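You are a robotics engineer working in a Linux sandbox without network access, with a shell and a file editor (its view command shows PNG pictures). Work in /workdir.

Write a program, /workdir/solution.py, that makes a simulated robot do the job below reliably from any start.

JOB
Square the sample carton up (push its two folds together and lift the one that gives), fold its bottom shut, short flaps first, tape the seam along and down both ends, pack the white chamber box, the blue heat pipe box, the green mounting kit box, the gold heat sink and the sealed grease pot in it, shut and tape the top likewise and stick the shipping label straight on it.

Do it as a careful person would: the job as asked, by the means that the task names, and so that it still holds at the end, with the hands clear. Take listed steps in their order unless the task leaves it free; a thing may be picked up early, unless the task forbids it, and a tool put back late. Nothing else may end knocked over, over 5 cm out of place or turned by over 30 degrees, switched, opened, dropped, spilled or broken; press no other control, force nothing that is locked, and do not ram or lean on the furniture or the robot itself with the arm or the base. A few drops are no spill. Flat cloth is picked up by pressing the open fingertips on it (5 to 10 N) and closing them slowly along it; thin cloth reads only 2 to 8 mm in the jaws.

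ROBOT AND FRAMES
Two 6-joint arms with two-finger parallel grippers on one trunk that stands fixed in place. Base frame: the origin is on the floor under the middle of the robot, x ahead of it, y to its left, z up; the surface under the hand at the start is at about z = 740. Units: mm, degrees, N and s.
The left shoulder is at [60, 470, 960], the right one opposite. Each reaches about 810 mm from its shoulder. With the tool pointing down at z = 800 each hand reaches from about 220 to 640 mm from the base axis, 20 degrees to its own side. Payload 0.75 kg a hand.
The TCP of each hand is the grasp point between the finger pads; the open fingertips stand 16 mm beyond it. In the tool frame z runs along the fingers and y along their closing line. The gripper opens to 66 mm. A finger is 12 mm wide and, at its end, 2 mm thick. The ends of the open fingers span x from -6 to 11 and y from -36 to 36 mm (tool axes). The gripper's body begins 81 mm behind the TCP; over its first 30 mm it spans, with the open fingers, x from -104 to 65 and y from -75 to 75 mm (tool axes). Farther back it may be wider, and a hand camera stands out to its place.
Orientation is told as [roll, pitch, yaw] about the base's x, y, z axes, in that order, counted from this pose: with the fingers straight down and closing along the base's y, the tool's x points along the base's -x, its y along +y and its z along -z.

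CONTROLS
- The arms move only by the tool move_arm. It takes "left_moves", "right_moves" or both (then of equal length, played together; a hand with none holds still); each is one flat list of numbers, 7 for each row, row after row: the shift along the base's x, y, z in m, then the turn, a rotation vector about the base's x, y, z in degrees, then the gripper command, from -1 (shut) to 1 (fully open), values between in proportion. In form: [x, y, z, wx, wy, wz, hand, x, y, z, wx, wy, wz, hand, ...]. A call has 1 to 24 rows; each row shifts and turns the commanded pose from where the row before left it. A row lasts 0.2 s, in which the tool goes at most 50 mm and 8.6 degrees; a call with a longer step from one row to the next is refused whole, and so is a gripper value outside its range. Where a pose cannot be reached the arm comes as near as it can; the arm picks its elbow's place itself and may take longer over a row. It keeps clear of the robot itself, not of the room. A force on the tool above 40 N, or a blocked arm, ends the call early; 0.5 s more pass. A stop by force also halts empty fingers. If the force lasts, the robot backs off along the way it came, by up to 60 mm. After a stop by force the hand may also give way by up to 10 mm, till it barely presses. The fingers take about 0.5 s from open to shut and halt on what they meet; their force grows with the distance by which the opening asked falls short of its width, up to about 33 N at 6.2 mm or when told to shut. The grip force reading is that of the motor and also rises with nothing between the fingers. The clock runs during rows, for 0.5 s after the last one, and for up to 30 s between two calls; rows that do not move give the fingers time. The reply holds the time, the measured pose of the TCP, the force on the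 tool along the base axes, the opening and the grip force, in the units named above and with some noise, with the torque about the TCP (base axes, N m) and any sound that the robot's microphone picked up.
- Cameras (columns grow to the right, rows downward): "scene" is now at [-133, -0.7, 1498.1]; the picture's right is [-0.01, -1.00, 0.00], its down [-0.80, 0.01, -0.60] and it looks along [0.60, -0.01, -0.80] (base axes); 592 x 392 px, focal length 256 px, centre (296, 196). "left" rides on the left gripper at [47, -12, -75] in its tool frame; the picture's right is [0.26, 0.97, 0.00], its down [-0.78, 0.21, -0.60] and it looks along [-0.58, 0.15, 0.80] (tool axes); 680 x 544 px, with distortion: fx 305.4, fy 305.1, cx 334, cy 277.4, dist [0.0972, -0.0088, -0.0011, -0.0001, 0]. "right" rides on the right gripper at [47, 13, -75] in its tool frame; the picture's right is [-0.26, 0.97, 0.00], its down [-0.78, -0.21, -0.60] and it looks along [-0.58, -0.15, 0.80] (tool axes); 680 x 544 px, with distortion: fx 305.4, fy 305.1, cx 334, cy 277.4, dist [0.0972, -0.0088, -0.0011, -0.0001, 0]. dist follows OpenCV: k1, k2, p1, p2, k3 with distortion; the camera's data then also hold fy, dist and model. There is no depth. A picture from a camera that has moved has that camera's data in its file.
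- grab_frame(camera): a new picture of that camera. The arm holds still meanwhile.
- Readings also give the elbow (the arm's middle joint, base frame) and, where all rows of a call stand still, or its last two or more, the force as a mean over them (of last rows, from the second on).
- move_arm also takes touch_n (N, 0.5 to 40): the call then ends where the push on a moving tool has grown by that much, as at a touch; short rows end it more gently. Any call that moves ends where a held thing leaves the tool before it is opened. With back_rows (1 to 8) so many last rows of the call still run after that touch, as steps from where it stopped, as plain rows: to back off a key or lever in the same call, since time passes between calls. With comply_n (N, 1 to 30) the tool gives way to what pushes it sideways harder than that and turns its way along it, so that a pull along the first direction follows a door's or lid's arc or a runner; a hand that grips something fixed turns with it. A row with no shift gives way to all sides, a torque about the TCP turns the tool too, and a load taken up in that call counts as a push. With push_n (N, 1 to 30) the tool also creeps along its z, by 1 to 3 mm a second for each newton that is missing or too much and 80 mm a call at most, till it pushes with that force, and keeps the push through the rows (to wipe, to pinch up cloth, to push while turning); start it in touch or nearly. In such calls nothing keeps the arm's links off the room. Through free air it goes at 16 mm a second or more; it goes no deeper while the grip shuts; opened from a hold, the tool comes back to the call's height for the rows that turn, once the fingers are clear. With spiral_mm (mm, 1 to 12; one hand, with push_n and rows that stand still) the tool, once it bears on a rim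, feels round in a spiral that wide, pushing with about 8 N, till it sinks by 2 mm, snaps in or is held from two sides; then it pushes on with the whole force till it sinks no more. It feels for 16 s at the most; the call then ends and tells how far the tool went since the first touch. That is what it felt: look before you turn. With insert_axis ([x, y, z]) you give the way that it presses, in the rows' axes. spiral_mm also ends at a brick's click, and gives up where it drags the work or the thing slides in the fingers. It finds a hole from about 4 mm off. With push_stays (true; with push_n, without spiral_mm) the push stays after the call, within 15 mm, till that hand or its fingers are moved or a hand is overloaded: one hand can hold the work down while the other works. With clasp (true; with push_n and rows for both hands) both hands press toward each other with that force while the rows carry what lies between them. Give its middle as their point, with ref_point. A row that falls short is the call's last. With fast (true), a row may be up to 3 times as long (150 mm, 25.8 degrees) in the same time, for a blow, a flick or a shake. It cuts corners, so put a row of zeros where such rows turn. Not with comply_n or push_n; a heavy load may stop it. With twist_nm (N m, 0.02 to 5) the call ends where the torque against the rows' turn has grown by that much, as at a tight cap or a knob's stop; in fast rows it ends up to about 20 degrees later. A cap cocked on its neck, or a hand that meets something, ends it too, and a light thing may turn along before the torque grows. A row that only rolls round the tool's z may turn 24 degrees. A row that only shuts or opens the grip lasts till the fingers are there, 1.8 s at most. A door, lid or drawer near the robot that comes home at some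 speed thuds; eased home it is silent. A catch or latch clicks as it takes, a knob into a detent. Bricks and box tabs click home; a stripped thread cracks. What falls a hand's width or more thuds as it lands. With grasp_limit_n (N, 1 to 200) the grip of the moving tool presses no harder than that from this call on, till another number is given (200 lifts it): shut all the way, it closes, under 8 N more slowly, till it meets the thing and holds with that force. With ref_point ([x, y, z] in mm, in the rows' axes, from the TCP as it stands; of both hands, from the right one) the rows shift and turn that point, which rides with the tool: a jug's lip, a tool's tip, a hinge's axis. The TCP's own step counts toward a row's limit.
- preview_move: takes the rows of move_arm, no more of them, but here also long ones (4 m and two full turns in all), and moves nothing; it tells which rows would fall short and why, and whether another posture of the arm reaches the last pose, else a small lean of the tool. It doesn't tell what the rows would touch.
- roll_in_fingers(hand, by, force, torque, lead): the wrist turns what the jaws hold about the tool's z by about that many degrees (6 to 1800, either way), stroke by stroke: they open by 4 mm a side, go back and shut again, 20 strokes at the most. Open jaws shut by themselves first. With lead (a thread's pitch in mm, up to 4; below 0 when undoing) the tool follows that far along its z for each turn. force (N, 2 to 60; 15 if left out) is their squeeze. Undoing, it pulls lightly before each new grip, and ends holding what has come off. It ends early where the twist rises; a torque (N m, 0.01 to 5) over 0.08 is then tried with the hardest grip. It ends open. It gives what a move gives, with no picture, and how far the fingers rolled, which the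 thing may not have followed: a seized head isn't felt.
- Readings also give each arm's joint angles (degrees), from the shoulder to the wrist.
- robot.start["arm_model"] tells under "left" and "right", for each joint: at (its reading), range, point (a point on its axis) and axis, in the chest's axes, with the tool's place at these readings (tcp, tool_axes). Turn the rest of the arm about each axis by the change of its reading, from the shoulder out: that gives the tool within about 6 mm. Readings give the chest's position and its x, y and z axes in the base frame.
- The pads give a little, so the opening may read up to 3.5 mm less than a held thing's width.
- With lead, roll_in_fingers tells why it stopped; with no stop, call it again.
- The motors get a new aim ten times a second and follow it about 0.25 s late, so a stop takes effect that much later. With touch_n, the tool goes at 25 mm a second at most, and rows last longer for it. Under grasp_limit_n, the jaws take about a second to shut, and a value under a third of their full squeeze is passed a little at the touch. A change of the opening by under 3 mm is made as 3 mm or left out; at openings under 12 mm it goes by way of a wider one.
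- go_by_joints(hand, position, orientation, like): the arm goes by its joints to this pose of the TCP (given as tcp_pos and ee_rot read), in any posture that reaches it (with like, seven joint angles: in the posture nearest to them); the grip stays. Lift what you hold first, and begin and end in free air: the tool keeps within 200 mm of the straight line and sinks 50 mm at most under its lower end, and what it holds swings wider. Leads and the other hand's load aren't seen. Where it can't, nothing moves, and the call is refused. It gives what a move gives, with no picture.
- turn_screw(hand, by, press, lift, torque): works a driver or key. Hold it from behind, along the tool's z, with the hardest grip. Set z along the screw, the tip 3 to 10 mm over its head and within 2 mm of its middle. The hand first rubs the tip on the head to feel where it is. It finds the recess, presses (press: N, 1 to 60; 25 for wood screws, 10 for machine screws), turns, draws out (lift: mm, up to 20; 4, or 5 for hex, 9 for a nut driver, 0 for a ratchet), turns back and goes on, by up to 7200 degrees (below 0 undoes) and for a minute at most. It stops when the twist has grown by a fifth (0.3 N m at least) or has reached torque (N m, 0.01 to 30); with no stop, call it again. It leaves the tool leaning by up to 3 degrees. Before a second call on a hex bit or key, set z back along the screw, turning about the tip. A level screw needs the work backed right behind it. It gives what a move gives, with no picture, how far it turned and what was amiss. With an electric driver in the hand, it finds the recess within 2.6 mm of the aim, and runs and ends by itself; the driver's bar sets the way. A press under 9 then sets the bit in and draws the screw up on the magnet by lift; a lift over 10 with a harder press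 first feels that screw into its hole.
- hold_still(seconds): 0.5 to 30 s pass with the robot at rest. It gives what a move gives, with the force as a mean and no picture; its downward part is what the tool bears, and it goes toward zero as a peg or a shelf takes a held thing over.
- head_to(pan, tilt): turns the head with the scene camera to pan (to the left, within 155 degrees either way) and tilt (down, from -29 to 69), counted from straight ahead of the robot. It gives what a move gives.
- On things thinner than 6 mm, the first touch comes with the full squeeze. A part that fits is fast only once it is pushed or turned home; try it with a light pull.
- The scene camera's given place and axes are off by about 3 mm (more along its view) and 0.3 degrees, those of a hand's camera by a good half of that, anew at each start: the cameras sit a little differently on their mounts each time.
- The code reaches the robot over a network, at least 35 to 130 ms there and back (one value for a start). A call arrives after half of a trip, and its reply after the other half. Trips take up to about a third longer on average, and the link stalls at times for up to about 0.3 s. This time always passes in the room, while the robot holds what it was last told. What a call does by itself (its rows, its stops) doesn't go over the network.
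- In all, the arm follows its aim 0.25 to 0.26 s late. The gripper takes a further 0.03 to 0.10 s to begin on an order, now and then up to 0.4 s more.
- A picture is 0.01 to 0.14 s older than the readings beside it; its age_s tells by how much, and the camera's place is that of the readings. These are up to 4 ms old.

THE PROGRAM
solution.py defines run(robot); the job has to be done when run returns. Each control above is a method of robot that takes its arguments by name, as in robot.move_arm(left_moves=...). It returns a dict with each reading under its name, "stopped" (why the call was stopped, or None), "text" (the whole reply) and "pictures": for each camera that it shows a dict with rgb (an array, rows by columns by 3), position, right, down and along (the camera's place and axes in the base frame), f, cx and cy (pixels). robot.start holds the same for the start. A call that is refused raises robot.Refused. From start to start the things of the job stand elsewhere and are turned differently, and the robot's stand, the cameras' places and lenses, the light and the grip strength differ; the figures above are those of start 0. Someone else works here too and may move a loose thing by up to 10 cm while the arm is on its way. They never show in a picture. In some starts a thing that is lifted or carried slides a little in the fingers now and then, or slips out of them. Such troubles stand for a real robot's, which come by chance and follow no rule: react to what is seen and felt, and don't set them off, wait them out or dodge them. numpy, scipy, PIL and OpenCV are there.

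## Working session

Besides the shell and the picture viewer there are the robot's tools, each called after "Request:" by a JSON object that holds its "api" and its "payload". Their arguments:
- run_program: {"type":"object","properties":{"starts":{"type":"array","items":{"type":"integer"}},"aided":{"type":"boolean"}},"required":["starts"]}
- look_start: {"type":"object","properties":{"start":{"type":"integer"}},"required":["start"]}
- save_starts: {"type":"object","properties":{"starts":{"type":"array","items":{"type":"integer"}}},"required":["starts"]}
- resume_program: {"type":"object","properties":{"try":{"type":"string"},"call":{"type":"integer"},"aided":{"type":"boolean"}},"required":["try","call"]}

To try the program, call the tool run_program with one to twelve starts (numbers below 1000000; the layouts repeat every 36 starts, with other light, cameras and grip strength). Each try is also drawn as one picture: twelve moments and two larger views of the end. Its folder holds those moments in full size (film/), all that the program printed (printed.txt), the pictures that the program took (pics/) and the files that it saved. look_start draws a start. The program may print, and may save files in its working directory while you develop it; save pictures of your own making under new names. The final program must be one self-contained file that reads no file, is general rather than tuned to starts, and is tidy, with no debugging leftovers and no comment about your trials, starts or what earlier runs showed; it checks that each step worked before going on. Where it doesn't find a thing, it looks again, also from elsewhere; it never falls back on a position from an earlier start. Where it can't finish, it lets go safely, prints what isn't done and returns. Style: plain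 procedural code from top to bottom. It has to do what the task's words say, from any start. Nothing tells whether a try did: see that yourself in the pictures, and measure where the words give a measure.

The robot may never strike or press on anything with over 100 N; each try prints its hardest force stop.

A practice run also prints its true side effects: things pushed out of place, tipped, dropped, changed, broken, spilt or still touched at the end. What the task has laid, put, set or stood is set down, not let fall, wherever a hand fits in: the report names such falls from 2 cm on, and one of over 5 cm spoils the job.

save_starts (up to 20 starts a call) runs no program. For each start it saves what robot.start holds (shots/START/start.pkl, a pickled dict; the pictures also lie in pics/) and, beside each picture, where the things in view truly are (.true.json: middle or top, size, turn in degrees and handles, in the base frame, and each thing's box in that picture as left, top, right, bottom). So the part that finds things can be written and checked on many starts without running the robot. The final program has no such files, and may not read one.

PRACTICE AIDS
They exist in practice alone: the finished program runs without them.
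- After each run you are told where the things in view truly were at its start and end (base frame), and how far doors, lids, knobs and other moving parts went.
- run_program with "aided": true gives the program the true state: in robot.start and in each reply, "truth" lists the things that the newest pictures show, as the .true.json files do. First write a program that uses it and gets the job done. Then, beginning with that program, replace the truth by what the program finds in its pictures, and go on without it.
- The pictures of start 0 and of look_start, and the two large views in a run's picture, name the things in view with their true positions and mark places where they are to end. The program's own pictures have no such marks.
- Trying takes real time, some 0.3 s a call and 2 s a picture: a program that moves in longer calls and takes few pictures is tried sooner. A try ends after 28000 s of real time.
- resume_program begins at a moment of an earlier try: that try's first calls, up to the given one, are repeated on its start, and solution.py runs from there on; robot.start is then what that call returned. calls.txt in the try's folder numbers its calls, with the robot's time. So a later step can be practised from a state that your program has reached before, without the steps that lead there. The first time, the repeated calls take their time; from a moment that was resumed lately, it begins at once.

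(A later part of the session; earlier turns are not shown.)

```bash
cd /workdir; cat fin/6_goods.py fin/9_run.py
```

```text
SLOTS = {'white': (-38, -26, 0, 90), 'gold': (38, -40, 0, 90), 'green': (38, 40, 0, 90), 'pot': (-38, 55, 0, 90), 'blue': (0, -12, 30, 0)}
FLOOR = TABLE + 2 * CARD
def turned(box, by): return box[0], box[1] @ Rz(by), box[2]
def hold_on(box, lean, jaw):
    """The hand that grips a box across its width and leans along its length."""
    middle, R, half = box
    return at_tip(middle + (half[2] - 17 + 0.1 * abs(lean)) * UP - 6 * sin(lean) * R[:, 0], R @ Ry(lean) @ DOWN, jaw)
def pick_way(box, lean, jaw=66):
    grip = hold_on(box, lean, jaw)
    return [shifted(backed(grip, 25), 55 * UP), shifted(backed(grip, 8), 18 * UP), grip]
def put_way(box, lean, carton=None):
    """The poses that set a held box down there, on the table or in the carton."""
    grip = hold_on(box, lean, 0); above = [60 * UP]
    if carton:
        e = carton[1][:, 0]; inward = -0.5 * e * (e @ (box[0] - carton[0])); over = FLOOR + 2 * HALF[0] + FLAP + 15 - box[0][2] + box[2][2]
        above = [inward + over * UP, inward + 52 * UP, 40 * UP]
    return [shifted(grip, by) for by in above + [15 * UP, 0]]
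def ease_of(h, poses, boxes):
    """How freely the hand follows the poses, or None if it cannot."""
    Q = [ik(h, pose, margin=4) for pose in poses]
    if any(q is None for q in Q): return None
    Q = np.array(Q); room = min(Q[:, 2].min() - 24, Q[:, 4].min() - 12)
    if room < 0 or np.abs(np.diff(Q, axis=0)).max() > 50: return None
    return min(room, 15) + 2 * min(clearance(h, Q, boxes, 66, False).min(), 12)
def finger_spots(box): return box[0] + np.outer((-1, 1), box[1][:, 1]) * min(36, box[2][1] + 14)
def neighbours(name): return [box for thing in SIZES if thing != name and thing in S['places'] for box in S['things'][thing]] + ROOM['robot']
def best_move(name, box, targets, boxes, carton=None, hands=HANDS):
    """The freest way to bring a thing to one of the targets (cost, box): score, hand, grip's turn, lean, target."""
    skews = (0,) if carton or name == 'white' else (0, -10, 10)
    grips = [(turn, 0) for turn in range(0, 360, 20)] if name == 'pot' else [(turn + skew, abs(skew)) for turn in (0, 180) for skew in skews]
    grips = [(turn, cost + 3 * max(0, 12 - box_gap(finger_spots(turned(box, turn)), neighbours(name)).min())) for turn, cost in grips]
    least = min(cost for _, cost in grips); best = (-99,)
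    for h in hands:
        for lean in range(-55, 56, 5):
            picks = [(ease_of(h, pick_way(turned(box, turn), lean), boxes), turn, cost) for turn, cost in grips]
            here, turn = max([(ease - cost + least, turn) for ease, turn, cost in picks if ease is not None], default=(-99, 0))
            for cost, target in targets if here > -60 else ():
                for end in (target, turned(target, 180)):
                    there = ease_of(h, put_way(end, lean, carton), boxes)
                    if there is None: continue
                    score = min(here, there) + 0.2 * (here + there) - 0.15 * abs(lean) - cost
                    if score > best[0]: best = score, h, turn, lean, end
    return best
def move_into(name, box, carton, hands=HANDS):
    """The best move that packs a thing from there."""
    x, y, z, turn = SLOTS[name]; half = SIZES[name] / 2
    slot = carton[0] * A(1, 1, 0) + carton[1] @ A(x, y, FLOOR + z + half[2]), carton[1] @ Rz(turn), half
    return best_move(name, box, [(0, slot)], obstacles('carton', *SIZES) + shape(carton, (-72, -72), (-12, -12)), carton, hands)
def footprint(box):
    middle, R, half = box
    return middle + A(*[(x, y, 0) for x in np.linspace(-1, 1, 7) for y in (-1, 0, 1)]) * half @ R.T
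def free_spots(name, region, keep_out):
    """Boxes for a thing within the region that lie well on the table, outside keep_out, with room for fingers all round."""
    others = neighbours(name); fingers = np.vstack([finger_spots(box) for box in others]); spots = []
    for x, y, _ in level_grid(0, region, 25).reshape(-1, 3):
        for yaw in range(0, 180, 180 if name == 'pot' else 30):
            spot = solid(name, x, y, yaw); foot = footprint(spot)
            if foot[:, 0].min() < S['near edge'] + 15 or foot[:, 1].max() > S['left edge'] - 15 or box_gap(foot, keep_out).min() < 8: continue
            room = min(box_gap(foot, others).min() - 8, box_gap(finger_spots(spot), others).min() - 4, box_gap(fingers, [spot]).min() - 4)
            if room > 8: spots.append((spot, room))
    return spots
def pick_ease(h, box, boxes, leans=range(-55, 56, 5)): return max(ease_of(h, pick_way(turned(box, turn), lean), boxes) or 0 for turn in (0, 180) for lean in leans)
def draw_nearer(name):
    """Slides a thing that no hand can grip towards the nearer shoulder, under a fingertip."""
    middle, _, half = box = S['things'][name][0]; h = min(HANDS, key=lambda h: np.linalg.norm(middle - shoulder(h)))
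    inward = unit((shoulder(h) - middle) * A(1, 1, 0)); others = obstacles('table', name)
    def way(shift): return [pressing(h, middle + share * shift + (half[2] + z) * UP, z == 0) for share, z in ((0, 60), (0, 12), (0, 0), (1, 0), (1, 12), (1, 60))]
    shifts = [far * Rz(turn) @ inward for far in (40, 60, 80, 100) for turn in range(-70, 71, 10)]
    shifts = [by for by in shifts if box_gap(footprint(box) + np.outer((0.3, 0.65, 1), by)[:, None], others).min() > 15 and (ease_of(h, way(by), others) or 0) > 18]
    need(shifts, f'no hand can move the {name} thing')
    poses = way(max(shifts, key=lambda by: by @ inward))
    park(other(h)); reach(**{h: poses}); track(15, **{h: dense(poses)}); forget(name)
def move_aside(name, keep_out):
    """The best move to where a thing can wait and be packed from; failing that, to where the left hand can take it over."""
    box = S['things'][name][0]; boxes = obstacles(*SIZES); solids = grown(obstacles('table', *SIZES), 14); move = (-99,)
    for h, region, corner in (('left', (260, 660, 170, 620), A(340, 470, TABLE)), ('right', (290, 640, -380, -100), A(500, -220, TABLE))):
        if move[0] > 15 or best_move(name, box, [(0, box)], boxes, hands=[h])[0] < -20: continue
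        spots = [(0.01 * np.linalg.norm(spot[0] - box[0]) + 0.04 * np.linalg.norm(spot[0] - corner) - 0.15 * min(room, 25), spot) for spot, room in free_spots(name, region, solids + keep_out)]
        spots.sort(key=lambda pair: pair[0]); waiting = []
        for cost, spot in spots[:60:3] + spots[60::9]:
            if len(waiting) < 10 and move_into(name, spot, upright(*S['pack at']), [h])[0] > 12: waiting.append((cost - spots[0][0], spot))
        move = max(move, best_move(name, box, waiting, boxes, hands=[h]), key=lambda move: move[0])
    if move[0] < 0:
        spots = [spot for spot, _ in free_spots(name, (290, 560, -300, 260), solids) if np.linalg.norm(spot[0] - box[0]) > 40 and pick_ease('left', spot, boxes, (-25, 0, 25)) > 28]
        spots = sorted(spots, key=lambda spot: np.linalg.norm(spot[0] - shoulder('right')))[:40:2]
        move = max(move, best_move(name, box, [(8, spot) for spot in spots], boxes), key=lambda move: move[0])
    return move
def set_aside(name, keep_out):
    move = move_aside(name, keep_out)
    if move[0] < -10: return draw_nearer(name)
    move_good(name, *move[1:]); note(name, (*move[4][0][:2], yaw_of(move[4][1])))
def set_down(h, way, jaw):
    """Lowers the held thing along the way, lets go and comes back up. Tells by how much it stayed too high."""
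    track(30, **{h: dense(way[:-1]) + way[-2:-1]}); settle(h); track(10, **{h: [shifted(way[-1], -3 * UP)] * 2})
    high = lag(h)[2] - 3; carry(h); S['way back'] = None; jaws(**{h: jaw}); track(30, **{h: dense([shifted(pose, 0, jaw) for pose in way[::-1]])})
    return high
def move_good(name, h, turn, lean, target, carton=None):
    """Picks a thing up, after a last look from just above it, and sets it down at the target."""
    size = SIZES[name]; planned = turned(S['things'][name][0], turn); skew = 0 if name == 'pot' else wrap(turn, 180); jaw = min(66, size[1] + 22 + abs(skew))
    park(other(h)); travel(**{h: (ik(h, pick_way(planned, lean)[0]), 66)}); close_look(h, name)
    box = S['things'][name][0]; change = 0 if name == 'pot' else wrap(yaw_of(box[1]) + turn - yaw_of(planned[1]), 180)
    need(np.linalg.norm(box[0] - planned[0]) < 25 and abs(change) < 20, f'the {name} thing has been moved')
    box = box[0], planned[1] @ Rz(change), box[2]; _, close, grip = pick_way(box, lean, jaw)
    settle(h); track(25, **{h: [close] * 2}); settle(h); track(12, **{h: [grip] * 2}); jaws(**{h: 0}); forget(name)
    need(abs(width(h) - size[1] + 0.5) < 4, f'the grip missed the {name} thing')
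    middle, along = grip[1].T @ (box[0] - grip[0]), grip[1].T @ box[1][:, 0]; ends = np.linspace(-1, 1, int(size[0] / size[1]) + 2) * (size[0] - 0.6 * size[1]) / 2
    carry(h, middle, 0.1, A(*[(*middle + x * along, size[1] / 2) for x in ends])); S['way back'] = h, put_way(box, lean)
    amiss = target[1][:, 0] * (box[1][:, 0] @ lag(h)); way = [shifted(pose, amiss) for pose in put_way(target, lean, carton)]
    track(25, **{h: [shifted(grip, z * UP, 0) for z in (30, 65)]}); travel(**{h: (ik(h, way[0]), 0)})
    need(width(h) > size[1] - 6, f'the {name} thing slipped out')
    return set_down(h, way, min(66, size[1] + 12))
def know(names):
    lost = [name for name in names if name not in S['places']]
    if lost: seek(lost, [overview()])
def work_space():
    """Boxes round all that the carton and the hands sweep over the table before the packing."""
    x, y, _ = S['flat at']
    return [block((100, -330, 0), (x + 170, 195, 999)), block((x - 160, y, 0), (x + 160, y + 235, 999)), block((x - 75, y, 0), (x + 30, y + 345, 999))]
def clear_table():
    """Sets aside every good that is in the carton's way, and those that will be awkward to reach once it stands."""
    for _ in range(12):
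        know(SIZES); keep_out = work_space() + [(p, Rz(yaw_of(R)), A(212, 144, 99)) for p, R, _ in drag_way()[1:]]
        names = [name for name in SIZES if box_gap(footprint(S['things'][name][0]), keep_out).min() < 0]
        names = names or [name for name in SIZES if move_into(name, S['things'][name][0], upright(*S['pack at']))[0] < 0 and move_aside(name, keep_out)[0] > 0]
        if not names: return
        set_aside(max(names, key=lambda name: S['places'][name][1]), keep_out)
    raise Trouble('the table could not be cleared')
def pack():
    """Lays four goods side by side in the carton and the long blue box across them."""
    for name in SLOTS:
        for _ in range(4):
            if name in S['packed']: break
            know([thing for thing in SLOTS if thing not in S['packed']]); move = move_into(name, S['things'][name][0], S['carton'])
            if move[0] < -5: set_aside(name, []); continue
            move_good(name, *move[1:], S['carton']); S['packed'].append(name)
        need(name in S['packed'], f'the {name} thing could not be brought to the carton')
def begin(robot):
    S.update(robot=robot, reply=robot.start, things={'leaflet': []}, places={}, packed=[], unsure=set(), aloft=False, pan=0, snaps=0)
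    S.update({key: {} for key in ('aim', 'goal', 'way', 'trim', 'load', 'held')}); S['gun held'] = S['way back'] = None
    S.update(offset={h: np.zeros(6) for h in HANDS}, fix={name: np.zeros(6) for name in HANDS + ('scene',)}, jaw={h: 66.0 for h in HANDS})
    for h in HANDS: carry(h); take_stock(h)
    S['reply'] = robot.head_to(pan=0, tilt=52)
def let_go():
    """Sets down whatever the hands still hold, opens them and draws them clear."""
    if S['gun held'] is not None and width('right') > 15:
        for h in ('right', 'left'): draw_back(h, 40 * UP)
        park('left'); put_gun()
    if S['way back'] and width(S['way back'][0]) > 15:
        h, way = S['way back']; draw_back(h, 60 * UP); travel(**{h: (solve(h, way[0]), 0)}); set_down(h, way, 66)
    for _ in range(10 * S['aloft']):
        go(step=10, wait=1, **{h: shifted(goal(h), -15 * UP) for h in HANDS})
        if min(lag(h)[2] for h in HANDS) > 5: break
    S['aloft'] = False; S['gun held'] = S['way back'] = None
    for h in HANDS:
        carry(h); jaws(**{h: min(66, max(S['jaw'][h], width(h) + 14))})
    for h in HANDS: draw_back(h, 15 * UP - 45 * goal(h)[1][:, 2])
    park(*HANDS)
def draw_back(h, by):
    if np.abs(S['goal'][h] - PARKED[h]).max() > 4 and ik(h, shifted(goal(h), by), np.sign(S['goal'][h][4])) is not None: go(step=12, **{h: shifted(goal(h), by)})
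STEPS = ((survey, 3, 'finding the things'), (clear_table, 6, 'clearing the table'), (place_flat, 3, 'laying the flat carton ready'), (square_up, 4, 'squaring the carton up'), (stand_up, 2, 'standing it bottom upward'), (fold_short, 2, 'folding the short bottom flaps'), (steer, 3, 'turning it for the tape'), (fold_long, 2, 'folding the long bottom flaps'), (tape_bottom, 3, 'taping the bottom'), (turn_over, 2, 'turning the carton over'), (fold_out, 2, 'opening its top'), (pack, 8, 'packing the goods'), (shut_top, 2, 'shutting the top'), (tape_top, 3, 'taping the top'), (stick_label, 2, 'sticking the label on'))
def succeeds(step, tries):
    """Does a step; after a failure it lets go and begins it anew."""
    for _ in range(tries):
        try:
            step(); return True
        except (Trouble, S['robot'].Refused) as trouble: print(f'{step.__name__}: {trouble}')
        try: let_go()
        except (Trouble, S['robot'].Refused) as trouble: print(f'letting go: {trouble}')
    return False
def run(robot):
    begin(robot)
    for n, (step, tries, _) in enumerate(STEPS):
        if not succeeds(step, tries):
            print('Not done: ' + '; '.join(words for _, _, words in STEPS[n:]) + '.'); return
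    park(*HANDS); print('The carton is packed, taped and labelled.')
```

```bash
cd /workdir; cat fin/7_tape.py fin/8_label.py; cat dev/wrap.py; cat dev/build.sh dev/ed.py dev/sum.sh
```

```text
ROLLER, GRIP, CORNER = A(141, -52, 0), A(-46, -17, -6), A(141, -63, -29)
GUN_BALLS = A(*[(x, -17, 0, 15) for x in (-140, -115, -90, -65)], *[(*p, 30) for p in ring(33, 8, 0, 30)[::4]], (100, -30, 0, 30), (128, -42, 0, 29))
GUN_HELD = A(GRIP[0], GRIP[2], -10, 0)
def carry_gun(x, kg=0.35):
    middle, R = gun_in_tool(x); S['gun held'] = x
    carry('right', middle, kg, np.column_stack([middle + GUN_BALLS[:, :3] @ R.T, GUN_BALLS[:, 3]]))
def holding(p, R, x=None):
    """The pose of the hand that puts the held gun at p, R."""
    middle, axes = gun_in_tool(S['gun held'] if x is None else x); tool = R @ axes.T
    return p - tool @ middle, tool, 0
def gun_way(place):
    """The grip on the lying gun, and the poses that roll it upright on its roller's end and lift it."""
    p, R = solid('gun', *place)[:2]
    def grip(roll): return p + R @ GRIP, R @ Rx(roll) @ gun_in_tool(GUN_HELD)[1].T, 50
    def suits(roll): return all(q is not None and q[3] < 0 for q in (ik('right', backed(grip(roll), by), -1, 3) for by in (0, 70)))
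    def rolled(by, up=0): return holding(p + R @ CORNER - R @ Rx(by) @ CORNER + up * A(0, 0.45, 1), Rz(-up / 7) @ R @ Rx(by), GUN_HELD)
    roll = next(filter(suits, range(4, 30, 2)), None)
    need(roll is not None, 'the tape gun cannot be reached')
    return grip(roll), [rolled(by) for by in np.linspace(roll, 57, 8)], [rolled(57, up) for up in (10, 30, 60, 100, 140)]
def take_gun():
    know(['gun']); before = S['places']['gun']; grip, _, _ = gun_way(before)
    travel(right=(ik('right', backed(grip, 70), -1), 50)); close_look('right', 'gun'); place = S['places']['gun']
    need(np.all(np.abs(wrap(place - before)) < 25), 'the tape gun has been moved')
    grip, rolling, lifting = gun_way(place); settle('right'); go(step=15, wait=1, right=grip); jaws(right=0); forget('gun')
    need(abs(width('right') - 21.8) < 4, 'the grip missed the tape gun')
    S['gun home'] = place; carry_gun(GUN_HELD, 0.1); track(14, right=rolling); carry_gun(GUN_HELD); track(25, right=lifting); measure_gun()
def measure_gun():
    """Sees how the gun hangs in the fingers."""
    x, miss = find_held_gun(look('right'), A(-48, -6, -2, 0))
    need(miss < 1.5 and width('right') > 17, 'the tape gun is not well in the fingers')
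    carry_gun(x)
def put_gun():
    grip, rolling, lifting = gun_way(S['gun home'])
    travel(right=(solve('right', lifting[-1]), 0)); track(25, right=lifting[::-1]); carry_gun(S['gun held'], 0.1); track(14, right=rolling[::-1] + [shifted(grip, 0, 0)])
    carry('right'); S['gun held'] = None; jaws(right=50); go(step=20, right=backed(grip, 70)); note('gun', S['gun home'])
def gun_at(x, z, rise):
    """The roller's middle at x of the carton and z over its top, with the handle raised by that angle from the way of the stroke."""
    p, R, _ = S['carton']; gun = R @ A((0, 1, 0), (0, 0, -1), (-1, 0, 0)) @ Rz(90 - rise)
    return holding(p + R @ A(x, 0, TOP + z) - gun @ ROLLER, gun)
def twist():
    """The torque of the carton on the gun, about the hand's axis; it is negative where the roller is pushed back."""
    R = goal('right')[1]; weight = np.cross(R @ S['load']['right'][0] / 1000, -3.9 * UP)
    return float(R[:, 2] @ (A(*S['reply']['right_ft_torque']) - weight))
def roll(states): track(11, right=[gun_at(*state) for state in states])
def roll_until(states, least):
    """Goes on state by state till the twist has risen to least, and tells the state."""
    for state in states:
        roll([state] * 2)
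        if twist() > least: return state
    raise Trouble('the roller did not get round the edge')
def up_far_end():
    """Rolls the tape up the far end and onto the top."""
    roll([(END + x, z, 110) for x, z in ((24, -70), (12, -69), (2, -63), (-7, -56), (-15, -49), (-24, -42), (-26, -33), (-27, -24), (-28, -16), (-28, -8))])
    _, z, _ = roll_until([(END - 28, z, 110) for z in range(4, 50, 4)], -0.3)
    for z in (z + 9, z + 18, z + 27):
        roll([(END - 26, z, 110), (END - 24, z, 110), (END - 22, z / 2, 106), (END - 23, 0, 102), (END - 28, -5, 98), (85, -6, 92), (85, -6, 92)])
        if twist() > -0.45: return
        roll([(END - 24, 0, 104)])
    raise Trouble('the roller did not get onto the top')
def along_top():
    """Rolls the tape along the seam and off its end. The lower the handle, the more the gun gives, so the deeper it is led."""
    def state(x):
        rise = np.interp(x, (-END, -70, 85), (32, 44, 92))
        return x, np.interp(rise, (32, 45, 60, 80), (-20, -18, -13, -7)), rise
    roll([state(x) for x in np.linspace(75, -END, 19)])
    return roll_until([state(-END - x) for x in range(5, 70, 4)], -0.25)
def down_near_end(x, z, _):
    """Brings the roller back against the near end, rolls down it, and tips the gun till its blade cuts. Tells if the strip is whole."""
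    x, z, _ = roll_until([(x + by, z + min(0.6 * by, 15), 30) for by in range(10, 60, 4)], 0.35)
    roll([(x + by, z + up, 30) for by, up in ((8, 5), (15, 9), (22, 12), (24, 6), (26, -1), (27, -9), (27, -9))]); before = S['snaps']
    for rise in range(36, 65, 6):
        roll([(x + 25, z - 3 - rise / 4, rise)] * 2)
        if S['snaps'] > before: break
    roll([(x + 8, z - 20, rise), (x - 8, z - 22, rise), (x - 24, z - 20, 50), (x - 36, z - 6, 50), (x - 42, 30, 50)])
    return before == 0
def lay_tape():
    """The left hand holds the flaps down, first across the seam and then beside it, while the right draws the gun along."""
    p, R, _ = S['carton']; S['snaps'] = 0
    def across(z): return at_tip(p + R @ A(-75, 0, TOP + z), leaning(-R[:, 0], 25), 66, 8)
    def beside(z, y=60): return at_tip(p + R @ A(0, y, TOP + z), leaning(R[:, 1], 42), 66, 8)
    reach(left=[across(75)]); go(step=12, wait=1, left=across(-16)); note_carton(S['carton'], (90, 90), (90, 90))
    travel(right=(solve('right', gun_at(END + 44, -20, 110)), 0)); roll([(END + 44, z, 110) for z in (-74, -68, -68, -68)]); settle('right')
    up_far_end()
    go(step=15, left=across(25)); go(left=beside(25)); go(step=12, wait=1, left=beside(-20, 65))
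    whole = down_near_end(*along_top()); go(step=15, left=beside(10)); go(left=beside(60)); park('left')
    return whole
def tape_shows(cam, spots):
    """By how much the seam is more orange than the card beside it, at these (x, z) of the carton."""
    p, R, _ = S['carton']; points = p + A(*[[(x, y, z) for y in range(-60, 61, 5)] for x, z in spots]) @ R.T
    share = np.median(sample(cam['share'], project(cam, points)), axis=0)
    return float(np.median(share[10:15]) - np.median(np.append(share[:5], share[-5:])))
def tape_gaps(posture):
    """The stretches of the seam on which no tape is seen."""
    see_carton(posture, 90, 90); p, R, _ = S['carton']; scene = look('scene'); leg = (TOP - 10, TOP - 15, TOP - 20, TOP - 25)
    stretches = {f'the top at {x}': (scene, [(x + d, TOP + 2) for d in (-10, 0, 10)]) for x in (-100, -50, 0, 50, 100)}
    stretches['the near end'] = scene, [(-END, z) for z in leg]
    for cam in view('right', p + R @ A(250, -110, 150), p + R @ A(END, 0, 20)): stretches['the far end'] = cam, [(END, z) for z in leg]
    return [name for name, (cam, spots) in stretches.items() if tape_shows(cam, spots) < 0.05]
def tape_seam(posture):
    take_gun(); whole = lay_tape(); put_gun(); gaps = tape_gaps(posture)
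    need(not gaps, 'no tape on ' + ', '.join(gaps)); need(whole, 'the tape parted on the way')
def tape_bottom(): tape_seam(standing)
def tape_top(): tape_seam(upright)
def label_hand(label, turn, side, pitch, shift, jaw):
    """The hand whose fingers, one above the other, pinch the label's near end."""
    p, R = label; axes = R @ Rx(-pitch) @ Rz(turn)
    return at_tip(p + R @ (A(np.clip(0.6 * turn, -25, 25), -45, 0) + shift), frame(axes[:, 1], x=side * axes[:, 0]), jaw)
def peel_way(label, turn, side, pitch):
    """The poses that pinch the label and draw it off its feeder."""
    back = Rz(turn) @ A(0, -1, 0)
    way = [label_hand(label, turn, side, pitch, shift, 26) for shift in (45 * back + 10 * UP, 30 * back, 0)]
    return way + [label_hand(label, turn, side, pitch, A(0, -y, z), 0) for y, z in ((8, 1), (25, 4), (50, 12), (70, 35), (80, 90))]
def lay_way(target, turn, side, pitch):
    """The poses that set the label's drooping end down, swing its held end down after it, and slip out from under it."""
    back = Rz(turn) @ A(0, -1, 0); slope = 15 + 0.9 * pitch
    def swung(slope, up=0): return label_hand(target, turn, side, pitch, A(0, 100 * (1 - cos(slope)), 100 * sin(slope) + up), 0)
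    way = [swung(slope, 50), swung(slope, 15)] + [swung(angle) for angle in np.linspace(slope - 2, 7.5, 4)]
    return way + [label_hand(target, turn, side, pitch, by * back + (z + 0.01 * by * (pitch - 10)) * UP, 12) for by, z in ((0, 13), (15, 12), (35, 12), (60, 18), (70, 70))]
def label_plan():
    """The pinch that leaves the arm most room: the label's target, both ways, and the joint angles at which they begin."""
    x, y, yaw = S['places']['label']; label = A(x, y, TABLE + 75), Rz(yaw); p, R, _ = S['carton']; best = (-20,)
    def freest(ways, cost):
        options = [(-99,)]
        for pitch, way in ways.items():
            Q, room = plan('right', way)
            if Q is None: continue
            gap = min(clearance('right', Q, obstacles('label'), 26, False).min(), clearance('right', Q, obstacles('label', 'carton'), 26).min())
            options.append((min(room + 4, gap - 3, 12) - cost * pitch - 3 * (Q[0, 4] < 0), way, Q[0]))
        return max(options, key=lambda option: option[0])
    for turn in (-60, -50, -40, -30, -20, -10, 10, 20, 30, 40, 50):
        target = p + R @ A(0, -41, TOP), R @ Rz(-90 * np.sign(turn))
        for side in (1, -1):
            peel = freest({pitch: peel_way(label, turn, side, pitch) for pitch in (14, 20, 26, 32, 40, 48)}, 0.1)
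            lay = freest({pitch: lay_way(target, turn, side, pitch) for pitch in (10, 20, 30, 38)}, 0.2)
            score = peel[0] + lay[0] - 0.03 * abs(turn + 40)
            if score > best[0]: best = score, target, peel[1], lay[1], peel[2], lay[2]
    need(len(best) > 1, 'the label cannot be reached')
    return best[1:]
def label_shows():
    """How well the left hand's camera sees a label lying on the carton's right long flap."""
    p, R, _ = S['carton']; middle = p + R @ A(0, -41, TOP + 2); cams = [overview()] + view('left', middle + A(0, 70, 250), middle)
    return locate(cams, 'stuck label', [], middle, 45, middle[2])[1]
def stick_label():
    see_carton(upright, 90, 90); know(['label']); x, y, _ = S['places']['label']
    if view('right', (x - 110, y - 30, TABLE + 290), (x, y, TABLE + 75)): close_look('right', 'label')
    target, take, lay, over_feeder, over_carton = label_plan(); a = S['carton'][1][:, 1]
    def thumb(y, z, x=0): return at_tip(target[0] + target[1] @ A(x, y, z) - 0.2 * min(z, 0) * a, leaning(a, 30), 0, 8)
    def dab(y, x=0): return [thumb(y, z, x) for z in (14, -11, -11, 14)]
    travel(right=(over_feeder, 26)); settle('right'); track(15, right=take[1:2] * 2); settle('right'); track(10, right=take[2:3] * 2)
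    jaws(right=0); track(12, right=take[3:]); carry('right', balls=A((0, 0, 45, 35), (0, 0, 85, 50)))
    travel(right=(over_carton, 0)); carry('right'); settle('right'); track(15, right=lay[1:2] * 2); settle('right'); track(8, right=lay[2:6] + lay[5:6])
    reach(left=[thumb(42, 50)]); track(12, left=dab(42) + dab(20) + dab(0)[:3])
    track(8, right=lay[6:7] * 2 + lay[7:9]); track(20, right=lay[9:])
    spots = [(-20, 0), (-36, 0)] + [(y, x) for y in (-49, 49) for x in (-24, 0, 24)]
    track(12, left=[thumb(0, 14)] + [pose for spot in spots for pose in dab(*spot)] + [thumb(49, 60, 24)])
    need(label_shows() > 0.5, 'the label is not seen on the carton')
# ---- development wrapper ----
import pickle, time, glob
cv2.setNumThreads(1)
CALLS = []; LOG = open('log.txt', 'w'); T = {}; SEEN = {}; D = {'call0': 0}
FULL = {'white': 'white chamber box', 'blue': 'blue heat pipe box', 'green': 'green mounting kit box', 'gold': 'gold heat sink', 'pot': 'sealed grease pot', 'label': 'shipping label', 'gun': 'red tape gun', 'stuck label': 'shipping label'}
def fmt(v):
    if isinstance(v, (np.ndarray, list, tuple)): return '[' + ' '.join(fmt(x) for x in v) + ']'
    if isinstance(v, (float, np.floating)): return f'{v:.2f}'.rstrip('0').rstrip('.') if abs(v) < 3 else f'{v:.0f}'
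    return str(v)
def log(*a): print(len(CALLS) + D['call0'], *[fmt(v) for v in a], file=LOG, flush=True)
def ints(v): return np.round(v).astype(int)
def caller(): return '<'.join([f.name for f in traceback.extract_stack() if f.name not in ('call', 'caller', 'send', 'play', 'track', 'go', 'succeeds', 'run', '<module>', 'run_all', 'step', 'spied', '<lambda>')][:-4:-1])
class Spy:
    def __init__(s, robot): s.r = robot; s.start = robot.start; s.Refused = robot.Refused
    def __getattr__(s, name):
        def call(**kw):
            try: r = getattr(s.r, name)(**kw)
            except s.Refused as e: log('REFUSED', name, str(e)[:200], caller()); raise
            for t in r.get('truth', []):
                n = t['name']; old = T.get(n)
                if old and n in FULL.values() and n != FULL['gun'] and n != FULL['label'] and not any(len(S['held'][h]) or S['jaw'][h] < 5 for h in HANDS) and np.linalg.norm(A(*old['centre']) - t['centre']) > 12 and SEEN[n] == len(CALLS) - 1: log('JUMPED', n, old['centre'], t['centre'], caller())
                T[n] = t; SEEN[n] = len(CALLS)
            CALLS.append((name, kw, {k: v for k, v in r.items() if k not in ('pictures',)}, pickle.loads(pickle.dumps({k: S.get(k) for k in ('aim', 'goal', 'offset', 'fix', 'gun held', 'carton')})), caller()))
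            if r['stopped']: log('STOP', r['stopped'][:75], caller())
            extra = [l for l in r['text'].splitlines() if not any(l.startswith(k) for k in ('time_s', 'left_', 'right_', 'chest', 'head pan', 'left joints', 'right joints', 'taken', 'stops so far'))]
            if extra and not r['stopped'] and not all(set(l.replace(',', '').split()) <= {'heard:', 'rip'} for l in extra): log('TEXT', ' | '.join(extra)[:160], caller())
            return r
        return call
def live(n): return T[n] if SEEN.get(n) == len(CALLS) - 1 else None
def spy(name, after):
    f = globals()[name]
    def spied(*a, **k):
        r = f(*a, **k)
        try: after(r, *a, **k)
        except Exception as e: log('spy failed', name, repr(e))
        return r
    globals()[name] = spied
def flaps(end): return [T.get(f'sample carton {w} {end} flap', {}).get('now') for w in ('front', 'back', 'left', 'right')]
def carton_error():
    c = live('sample carton'); p, R, angle = S['carton']
    if not c: return ''
    return fmt(ints(p + R @ carton_boards(angle)[0][0] - c['centre'] if R[2, 2] < 0.5 else min((p + s * R[:, 1] * WIDE / 2 - c['centre'] for s in (-1, 1)), key=np.linalg.norm))) + f" {wrap(yaw_of(R) - c['yaw'], 180):.0f}"
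def after_locate(r, cams, name, hide, near=None, *a):
    t = T.get(FULL[name]); period = 360 if name in ('gun', 'label') else 180
    if near is not None or r[1] > 0.5: log('see' if near is not None else 'seek', name, len(cams), ints(r[0]), r[1], *(['err', ints([*(r[0][:2] - t['centre'][:2]), wrap(r[0][2] - t['yaw'], period)])] if t else []))
spy('locate', after_locate)
spy('find_carton', lambda r, *a: r[1] > 0.55 or log('fit', ints(r[0]), r[1]) if not D.update(share=r[1]) else 0)
spy('see_carton', lambda r, *a, **k: log('carton', ints([*S['carton'][0][:2], yaw_of(S['carton'][1]), S['carton'][2]]), ints(r), D['share'], 'err', carton_error(), flaps('top' if S['carton'][0][2] < 800 and S['carton'][1][2, 2] > 0.5 else 'bottom') if T else ''))
spy('calibrate', lambda r, *a: log('cal', S['offset']['left'].round(1), S['offset']['right'].round(1), 'err', carton_error()))
spy('find_held_gun', lambda r, *a: log('held', r[0].round(1), r[1], width('right'), gun_error(r[0])))
def gun_error(x):
    g = live(FULL['gun'])
    if not g: return ''
    p, R = fk('right', joints('right')); d = p + R @ gun_in_tool(x)[0] - g['centre']
    return 'err(e a z) ' + fmt(ints(S['carton'][1].T @ d))
spy('tape_shows', lambda r, *a: D.setdefault('tape', []).append(round(r, 2)))
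spy('tape_gaps', lambda r, *a: log('tape', D.pop('tape'), r))
def after_put(r, name, h, turn, lean, target, carton=None):
    t = T.get(FULL[name]); log('put', name, h, lean, ints(target[0]), 'high', float(r), *(['err', ints(t['centre'] - target[0]), ints(wrap(t['yaw'] - yaw_of(target[1]), 180)), t['tilt']] if t and live(FULL[name]) else []))
spy('move_good', after_put)
spy('touch', lambda r, **k: log('touch', [round(float(v), 1) for v in r.values()]))
spy('lay_tape', lambda r: log('laid', r, S['snaps'], width('right')))
spy('draw_nearer', lambda r, name: log('drew', name, T.get(FULL[name], {}).get('centre')))
spy('label_plan', lambda r: log('label plan', ints(r[0][0]), ints(yaw_of(r[0][1])), ints(r[3]), ints(r[4])))
def checkpoint(name):
    n = len(CALLS) + D['call0']; pickle.dump(({k: v for k, v in S.items() if k != 'robot'}, n, T), open(f'ck_{name}.pkl', 'wb')); pickle.dump(CALLS, open('calls.pkl', 'wb'))
    log('==', name, float(S['reply']['time_s']), f'cpu {time.process_time():.0f}')
def succeeds(step, tries):
    checkpoint(step.__name__)
    for _ in range(min(tries, TRIES)):
        try:
            step(); return True
        except (Trouble, S['robot'].Refused) as trouble: log('TROUBLE', trouble, '@', '<'.join(f.name for f in traceback.extract_tb(trouble.__traceback__)[::-1] if f.name not in ('need', 'spied', 'succeeds')))
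        try: let_go()
        except (Trouble, S['robot'].Refused) as trouble: log('LETGO', trouble)
    return False
def run(robot):
    watchdog(WATCH); robot = Spy(robot); first = 0
    try:
        if RESUME:
            state, D['call0'], truth = pickle.load(open(f'/workdir/runs/{RESUME[0]}/ck_{RESUME[1]}.pkl', 'rb')); S.update(state, robot=robot); S.setdefault("snaps", 0); T.update(truth); SEEN.update({n: -9 for n in T}); first = [s[0].__name__ for s in STEPS].index(RESUME[1])
        else: begin(robot)
        for step, tries, _ in STEPS[first:]:
            if not succeeds(step, tries): return log('GAVE UP')
            if step.__name__ == LAST: return checkpoint('last')
        park(*HANDS); log('DONE', float(S['reply']['time_s']), f'cpu {time.process_time():.0f}')
    except Exception: log('CRASH', traceback.format_exc()[-900:])
    finally: pickle.dump(CALLS, open('calls.pkl', 'wb'))
#!/bin/bash
# build.sh [last step] [run step]
cd /workdir; (echo "import os; os.environ['OMP_NUM_THREADS'] = os.environ['OPENBLAS_NUM_THREADS'] = '1'"; cat dev/dog.py fin/[1-9]_*.py; echo "WATCH, TRIES, LAST, RESUME = ${WATCH:-4200}, ${TRIES:-9}, '$1', '$2 $3'.split()"; cat dev/wrap.py) > solution.py; python3 -m py_compile solution.py
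def sub(f,a,b):
    f=f if '/' in f else __import__('glob').glob(f'/workdir/fin/{f}_*.py')[0]; s=open(f).read(); assert s.count(a)>=1,(f,a); open(f,'w').write(s.replace(a,b))
def put(f,start,end,new):
    f=f if '/' in f else __import__('glob').glob(f'/workdir/fin/{f}_*.py')[0]; s=open(f).read(); i=s.index(start); j=s.index(end,i+1) if end else len(s); open(f,'w').write(s[:i]+new+s[j:])
#!/bin/bash
# sum.sh RUN [pattern] : short summary per start
cd /workdir/runs; for d in $(ls -d $1_start* | sort -t t -k3 -n); do echo "#$d $(grep -E ' == ' $d/log.txt | tail -1 | cut -d' ' -f1,3,4)"; grep -E "${2:-TROUBLE|LETGO|CRASH|REFUSED|JUMPED|DONE|GAVE|spy failed|Error}" $d/log.txt | sed 's/ (the readings are fro.*@/ @/; s/the force on the tool passed its limit at/force/; s/stopped in //' | cut -c1-${W:-150} | head -${N:-7}; done
```

```bash
cd /workdir; cat fin/4_looking.py; cat dev/gl.py dev/t7.py dev/t8.py
```

```text
LOOKOUTS = (('left', (290, 350, 1060), (270, 340)), ('left', (450, 380, 1060), (490, 380)), ('left', (470, 130, 1060), (560, 100)), ('right', (470, -110, 1060), (580, -80)), ('right', (450, -370, 1060), (500, -400)), ('left', (320, 190, 1040), (290, 160)), ('left', (260, 450, 1000), (250, 460)), ('right', (350, -200, 1040), (350, -180)))
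def corrected(cam, offset, fix):
    """The camera at its true place, given the joints' offsets and the error of its mount."""
    p, R = cam['told']
    if cam['name'] in HANDS:
        tool, axes = fk(cam['name'], cam['q'] + offset); p, R = tool + axes @ cam['mount'][0], axes @ cam['mount'][1]
    return dict(cam, p=p + R @ fix[:3], R=R @ turn_by(fix[3:]))
def look(name):
    """A new picture, with the boxes of what hides the table in it."""
    cam = camera_of(S['robot'].grab_frame(camera=name)['pictures'][name])
    cam.update(name=name, told=(cam['p'], cam['R']), blind=grown(ROOM['robot'][:1], 6))
    cam['blind'] += [(cam['p'] + (middle - cam['p']) / 3, R, (half + 4) / 3) for middle, R, half in S['things']['leaflet']]
    for h in HANDS:
        if h == name:
            cam['q'] = read_joints(h); p, R = fk(h, cam['q']); cam['mount'] = R.T @ (cam['p'] - p), R.T @ cam['R']
            finger = [(A(2.5, width(h) / 2 + y, z), A(x, y + 1, half)) for x, y, z, half in ((8, 4, 6, 11), (10, 8, -18, 13), (14, 13, -46, 15), (18, 18, -72, 11))]
            cam['blind'] += placed([(middle * A(1, side, 1), np.eye(3), half) for middle, half in finger for side in (-1, 1)], *fk(h, joints(h)))
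        else:
            middles, radii = balls(h, joints(h)); cam['blind'] += [(middle, np.eye(3), np.full(3, 0.9 * radius)) for middle, radius in zip(middles[0], radii)]
    return corrected(cam, S['offset'].get(name), S['fix'][name])
def view_joints(h, eye, target, roll=0):
    """Joint angles that put the hand's camera near eye, with the target in the clear part of its picture, or None."""
    for _ in range(14):
        z = unit(target - eye); q = ik(h, (eye + 75 * z, frame(z, x=A(-1, 0, 0))), margin=0)
        if q is not None:
            q[5] = roll; R = fk(h, q)[1] @ Ry(20); q = ik(h, (eye - R @ A(47, 0, -75), R), margin=4)
        if q is not None and q[2] > 40 and q[4] > 15 and clearance(h, q, obstacles(), 66)[0] > 25: return q
        eye = eye + 15 * unit(shoulder(h) - eye) * A(1, 1, 0)
    return None
def view(h, eye, target, roll=0):
    """A list with the hand's picture of the target, or an empty one if it cannot get there."""
    q = view_joints(h, A(*eye), A(*target), roll)
    if q is None: return []
    park(other(h)); travel(**{h: (q, 66)}); jaws(wait=1, **{h: 66})
    return [look(h)]
def overview():
    """The scene camera's picture with both hands out of its way."""
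    park(*HANDS)
    return look('scene')
def calibrate(scene, flat):
    """Finds the joints' offsets and the errors of the cameras' mounts from many pictures of the flat carton."""
    middle = A(flat[0], flat[1], TABLE); cams = [scene]
    for h in HANDS:
        for x, y, z, roll in ((-20, -130, 340, 10), (-130, -110, 300, 70), (-20, -300, 260, 120), (110, -200, 290, -10), (-40, -220, 340, -80)):
            cams += view(h, np.clip(middle + A(x, y * SIDE[h], z), (270, -900, 0), (560, 900, 2000)), middle, roll * SIDE[h])
    def parts(x): return {'left': x[3:9], 'right': x[9:15]}, {'left': x[15:21], 'right': x[21:27], 'scene': x[27:33]}
    def world(x):
        offset, fix = parts(x)
        return [corrected(cam, offset.get(cam['name']), fix[cam['name']] + slack) for cam, slack in zip(cams, x[33:].reshape(-1, 6))], shape(lying(*x[:3]))
    spread = A(10, 10, 2, *[0.5, 0.5, 0.5, 1.5, 1.5, 1.5] * 2, *[0.6, 0.6, 1, 0.08, 0.08, 0.08] * 2, 3, 3, 5, 0.3, 0.3, 0.3, *[1, 1, 1, 0.12, 0.12, 0.12] * len(cams))
    x, share = fit_outline(world, np.append(flat, 0 * spread[3:]), spread, [45, 30, 20, 10, 5, 3, 3, 2, 2], gap=10)
    need(share > 0.5, 'the cameras do not agree on the flat carton')
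    offset, S['fix'] = parts(x)
    for h in HANDS: S['goal'][h] = S['goal'][h] + offset[h] - S['offset'][h]
    S['offset'] = offset; note_carton(lying(*x[:3]))
def note(name, place):
    S['places'][name] = A(*place); S['things'][name] = [solid(name, *place)]
def forget(name):
    S['places'].pop(name, None); S['things'].pop(name, None)
def note_carton(carton, long=(0, 0), short=(0, 0)):
    S['carton'] = carton; S['things']['carton'] = shape(carton, long, short)
def screens(name):
    """What else stands on the table, made high enough that nothing is sought on top of it."""
    low = [(middle, R, half + A(3, 3, 14)) for thing in S['places'] if thing != name for middle, R, half in S['things'][thing]]
    return low + grown(S['things']['carton'], 3) + [(S['carton'][0], Rz(yaw_of(S['carton'][1])), A(200, 134, 32))] * int(S['carton'][2] < 10)
def seek(names, cams, least=0):
    """Finds things anywhere on the table, with more and more pictures; the first few lookouts are always used."""
    missing = list(names)
    for name in names: forget(name)
    for n, (h, eye, target) in enumerate(LOOKOUTS):
        cams = cams + view(h, eye, (*target, TABLE))
        for name in list(missing) if n + 1 >= least else ():
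            place, score = locate(cams, name, screens(name))
            if score > {'white': 0.85, 'pot': 0.85, 'gun': 0.45}.get(name, 0.6): note(name, place); missing.remove(name)
        if not missing: return
    raise Trouble('not found: ' + ', '.join(missing))
def close_look(h, name):
    """Measures a thing anew with the hand that hovers over it; if it is not there any more it is forgotten."""
    place, score = locate([look(h)], name, screens(name), S['places'][name], 36)
    if score < (0.18 if name == 'gun' else 0.3): forget(name); raise Trouble(f'the {name} is not where it was')
    note(name, place)
def see_carton(posture, long=0, short=0, near=None):
    """Looks where the carton is now and how far its long flaps are folded, which it tells."""
    near = A(*S['carton'][0][:2], yaw_of(S['carton'][1])) if near is None else near
    angles = (2, 20, 40, 60, 90, 110) if posture is lying else (90,)
    for pan in (0, 8, -8, 0):
        if pan != S['pan']: S['reply'] = S['robot'].head_to(pan=pan, tilt=52); S['pan'] = pan
        x, share = find_carton(overview(), posture, near, angles, long, short)
        if share > 0.55: break
    need(share > 0.55, 'the carton does not look as it should')
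    note_carton(posture(*x[:3], max(x[3], 2)), x[4:], (short, short))
    return x[4:]
def survey():
    """Sets the cameras right and finds everything on the table."""
    scene = overview(); S['things']['leaflet'] = find_leaflet(scene); flat = find_flat(scene)
    for pan in (12, -12):
        if flat is None: S['reply'] = S['robot'].head_to(pan=pan, tilt=58); S['pan'] = pan; scene = look('scene'); flat = find_flat(scene)
    need(flat is not None, 'the flat carton was not found')
    note_carton(lying(*flat)); calibrate(scene, flat); before = S['carton'][0]; see_carton(lying)
    need(np.linalg.norm(S['carton'][0] - before) < 6, 'the carton was moved while the cameras were set')
    scene = look('scene'); S['things']['leaflet'] = find_leaflet(scene); S['near edge'], S['left edge'] = find_table(scene)
    seek(('gun', 'label', 'blue', 'green', 'white', 'gold', 'pot'), [scene], least=5)
    x = max(345, S['near edge'] + 105)
    y = np.clip(S['places']['gun'][1] + 370, -120, 40); S['flat at'] = A(x + 5, y, -90); S['fold at'] = A(x + 5, max(y, 0), -90)
    S['tape at'] = A(x, -50, -25); S['pack at'] = A(x - 5, 10, -25)
"""gl.py run first last [call0]: roller in the carton's frame, commanded / believed / true; twist about the tool's z"""
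exec(open('/workdir/dev/fv.py').read())
C=calls(sys.argv[1]); o=int(sys.argv[4]) if len(sys.argv)>4 else 0
def I(v): return str(np.round(v).astype(int).tolist()).replace(',','')
for i in range(int(sys.argv[2])-o,min(len(C),int(sys.argv[3])-o)+1):
    name,kw,r,st,who=C[i-1]
    if name!='move_arm' or 'right_moves' not in kw or st['gun held'] is None: continue
    T={t['name']:t for t in r.get('truth',[])}; g=T.get('red tape gun'); c=T.get('sample carton'); cp,cR,_=st['carton']; m,G=gun_in_tool(st['gun held'])
    def roller(q): p,R=fk('right',q); return cR.T@(p+R@(m+G@ROLLER)-cp)-A(0,0,TOP),np.degrees(np.arctan2(*(cR.T@R@G@A(-1,0,0))[[2,0]]*A(1,-1)))
    q=jo(r,'right')+st['offset']['right']; a,ra=roller(st['goal']['right']); b,rb=roller(q); s=''
    if g:
        u=cR.T@(A(*g['handles'][0])-g['centre']); rise=np.degrees(np.arctan2(u[2],-u[0]))+10.8; Gt=A((0,1,0),(0,0,-1),(-1,0,0))@Rz(90-rise)
        cc=min((A(*c['centre'])+k*86*cR[:,1] for k in (-1,1)),key=lambda v:np.linalg.norm(v-cp)) if c else cp; s=f"true {I(cR.T@(A(*g['centre'])-cc)+Gt@ROLLER-A(0,1.5*u[1],TOP))} {rise:.0f} piv {-np.degrees(u[1]/94):.0f} y{wrap(g['yaw']-yaw_of(cR),180):.0f} t{g['tilt']} c{I((cR.T@(cc-cp))[:2])}"
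    if np.abs(b[1])>60: continue
    tw=fk('right',jo(r,'right'))[1][:,2]@r['right_ft_torque']
    print(i+o,'cmd',I(a),f'{ra:.0f}','bel',I(b),f'{rb:.0f}',s,f'T {tw:.2f}',r['right_width'],' '.join(l[6:] for l in r['text'].splitlines() if l.startswith('heard')))
exec(open('/workdir/dev/fv.py').read())
def I(v): return str(np.round(v).astype(int).tolist()).replace(',','')
first=True
for run in sorted(glob.glob('/workdir/runs/030_*'),key=lambda s:int(s.split('t')[-1])):
    C=calls(run.split('/')[-1]); line=[]
    for i,(name,kw,r,st,who) in enumerate(C):
        if name!='move_arm' or 'right_moves' not in kw or st['gun held'] is None or 'roll' not in who: continue
        T={t['name']:t for t in r.get('truth',[])}; g=T.get('red tape gun'); c=T.get('sample carton')
        if not g or not c: continue
        if first: print(g,c); first=False
        cp,cR,_=st['carton']; m,G=gun_in_tool(st['gun held'])
        p,R=fk('right',jo(r,'right')+st['offset']['right']); bel=cR.T@(p+R@m-cp); br=cR.T@(p+R@(m+G@ROLLER)-cp); bh=cR.T@(p+R@(m+G@A(-94,-17,0))-cp)
        tc=cR.T@(A(*g['centre'])-cp); th=cR.T@(A(*g['handles'][0])-cp); tr=tc[1]+1.5*(tc[1]-th[1])
        cc=min((A(*c['centre'])+k*86*cR[:,1] for k in (-1,1)),key=lambda v:np.linalg.norm(v-cp)); cs=(cR.T@(cc-cp))[1]+br[0]*sin(wrap(c['yaw']-yaw_of(cR),180))
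        line.append((who.split('<')[-2 if who.count('<')>1 else 0][:4] if 0 else who,i+1,br[0],br[1],tr,tc[1],cs))
    out=[]
    for k,(who,i,x,b,tr,tc,cs) in enumerate(line):
        nxt=line[k+1] if k+1<len(line) else None
        if x>150 and nxt and nxt[2]<150: out.append('\n %d FAR b%.0f r%.0f g%.0f c%.0f'%(i,b,tr,tc,cs))
        elif 70<x<92 and 'up_far' in who: out.append('| TOP b%.0f r%.0f g%.0f c%.0f'%(b,tr,tc,cs))
        elif who.startswith('roll<along') and nxt and not nxt[0].startswith('roll<along'): out.append('| END b%.0f r%.0f g%.0f c%.0f'%(b,tr,tc,cs))
        elif 'along' in who and nxt and 'down' in nxt[0]: out.append('| OFF b%.0f r%.0f g%.0f c%.0f'%(b,tr,tc,cs))
        elif who.startswith('roll<down') and not line[k-1][0].startswith('roll<down'): out.append('| WALL b%.0f r%.0f g%.0f c%.0f'%(b,tr,tc,cs))
    if out: print(run[-8:],*out)
exec(open('/workdir/dev/fv.py').read())
ims=[]
for run in sys.argv[1:]:
    cams=run_cams(run); C=calls(run)
    who=[c[4] for c in C if c[0]=='grab_frame']
    for i,(cam,w) in enumerate(zip(cams,who)):
        if not w.startswith('look<tape_gaps'): continue
        p,R,_=cam['state']['carton']; row=[]
        for c,x in ((cams[i+1],END+2),(cam,-END-2)):
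            Z,Y=np.meshgrid(np.arange(5,-110,-0.5),np.arange(-40,40,0.5),indexing='ij'); P=np.stack([0*Y+x,Y,Z+TOP],-1)@R.T+p
            im=sample(c['rgb'],project(c,P))[:,:,::-1]; im=im*200/np.percentile(im,95); im=np.ascontiguousarray(im)
            for z in (0,25,50,75): im[10+2*z,:12]=255
            row.append(im)
        im=np.hstack(row); cv2.putText(im,run[9:]+(' top' if p[2]<800 else ' bot'),(100,220),0,0.6,(255,255,255),2); ims.append(im)
sheet('a',ims,5)
```

```bash
cd /workdir; grep -E "== tape|== turn|== stick|laid|tape \[|held" runs/030_start3/log.txt; python3 dev/gl.py 030_start3 $(grep "== tape_bottom" runs/030_start3/log.txt | cut -d' ' -f1) $(grep "== turn_over" runs/030_start3/log.txt | cut -d' ' -f1); grep -n "def gun_in_tool" -A3 fin/2_vision.py
```

```text
62 STOP stopped in row 4 (left hand): the held thing left the tool; the commanded p move_good<set_aside<clear_table
62 TROUBLE stopped in row 4 (left hand): the held thing left the tool; the commanded pose is now the measured one @ play<track<move_good<set_aside<clear_table
139 == tape_bottom 270 cpu 36
148 held [-56 -9 -8 -1.2] 0.22 22 err(e a z) [7 -6 1]
175 laid True 1 24
188 tape [0.42 0.42 0.43 0.43 0.44 0.44 0.18] []
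188 == turn_over 378 cpu 38
275 == tape_top 575 cpu 42
284 held [-55 -8 -8 -1.6] 0.4 22 err(e a z) [6 -4 0]
309 laid True 1 23
322 tape [0.4 0.4 0.41 0.41 0.42 0.39 0.18] []
322 == stick_label 680 cpu 44
151 cmd [166 0 -20] 110 bel [164 -3 -28] 110 true [173 12 -25] 110 piv 1 y1 t92 c[-2 -1] T -0.08 21.6 
152 cmd [166 0 -68] 110 bel [163 -3 -77] 110 true [172 10 -74] 110 piv 1 y1 t92 c[-2 -1] T -0.03 21.6 
153 cmd [94 0 -8] 110 bel [110 -6 -13] 107 true [135 12 -20] 101 piv 3 y-10 t92 c[-2 -1] T -0.72 22.6  rip
154 cmd [94 0 4] 110 bel [110 -6 -1] 107 true [134 10 -7] 102 piv 2 y-10 t92 c[-2 -1] T -0.70 22.6  rip
155 cmd [94 0 8] 110 bel [110 -6 4] 107 true [135 10 -3] 101 piv 2 y-11 t93 c[-2 -1] T -0.66 22.6 
156 cmd [94 0 12] 110 bel [103 -4 13] 109 true [126 11 8] 103 piv 3 y-10 t93 c[-3 0] T -0.34 22.6  rip
157 cmd [94 0 16] 110 bel [95 -2 18] 110 true [108 13 16] 108 piv 3 y-6 t93 c[-3 0] T 0.03 21.7 
158 cmd [85 0 -6] 92 bel [85 0 10] 92 true [94 14 13] 91 piv 4 y-68 t93 c[-3 0] T 0.24 21.7  rip
162 cmd [-122 0 -20] 32 bel [0 0 7] 63 true [6 15 11] 62 piv 4 y6 t91 c[-2 -4] T -0.32 21.7  rip, rip, rip, rip
163 cmd [-122 0 -20] 32 bel [-108 0 -2] 31 true [-103 15 9] 29 piv 3 y3 t89 c[-2 -4] T -0.73 21.8  rip, rip, rip
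164 cmd [-122 0 -20] 32 bel [-114 0 -2] 30 true [-108 14 10] 27 piv 3 y3 t89 c[-2 -4] T -0.63 21.8  rip
165 cmd [-127 0 -20] 32 bel [-118 0 -3] 30 true [-112 14 11] 27 piv 3 y3 t89 c[-2 -4] T -0.66 21.8 
166 cmd [-131 0 -20] 32 bel [-125 0 -4] 30 true [-120 15 9] 27 piv 3 y3 t89 c[-2 -4] T -0.54 21.8 
167 cmd [-135 0 -20] 32 bel [-128 0 -4] 30 true [-123 15 8] 27 piv 3 y3 t89 c[-2 -4] T -0.57 21.8 
168 cmd [-139 0 -20] 32 bel [-140 -2 -18] 32 true [-138 9 -10] 32 piv 1 y0 t87 c[-2 -4] T 0.23 21.7 
169 cmd [-129 0 -14] 30 bel [-134 -3 -16] 31 true [-137 -1 -15] 33 piv -2 y-3 t87 c[-2 -4] T 0.64 21.8 
170 cmd [-102 0 -23] 30 bel [-113 -3 -26] 33 true [-138 -15 -44] 42 piv -5 y-6 t88 c[-2 -4] T 0.88 23.8  rip, rip
171 cmd [-104 0 -26] 36 bel [-112 -4 -31] 38 true [-139 -15 -46] 48 piv -6 y-8 t87 c[-2 -4] T 0.69 23.8  snap
172 cmd [-171 0 30] 50 bel [-171 -3 30] 51 true [-195 -3 22] 59 piv -2 y-4 t88 c[-2 -4] T 0.21 23.5 
202:def gun_in_tool(x):
203-    """The gun's middle and axes in the tool's frame, from the gripped point's x and z and the gun's pitch and twist."""
204-    R = Rx(180) @ Ry(x[2]) @ Rz(x[3])
205-    return -R @ A(x[0], -17, x[1]), R
```

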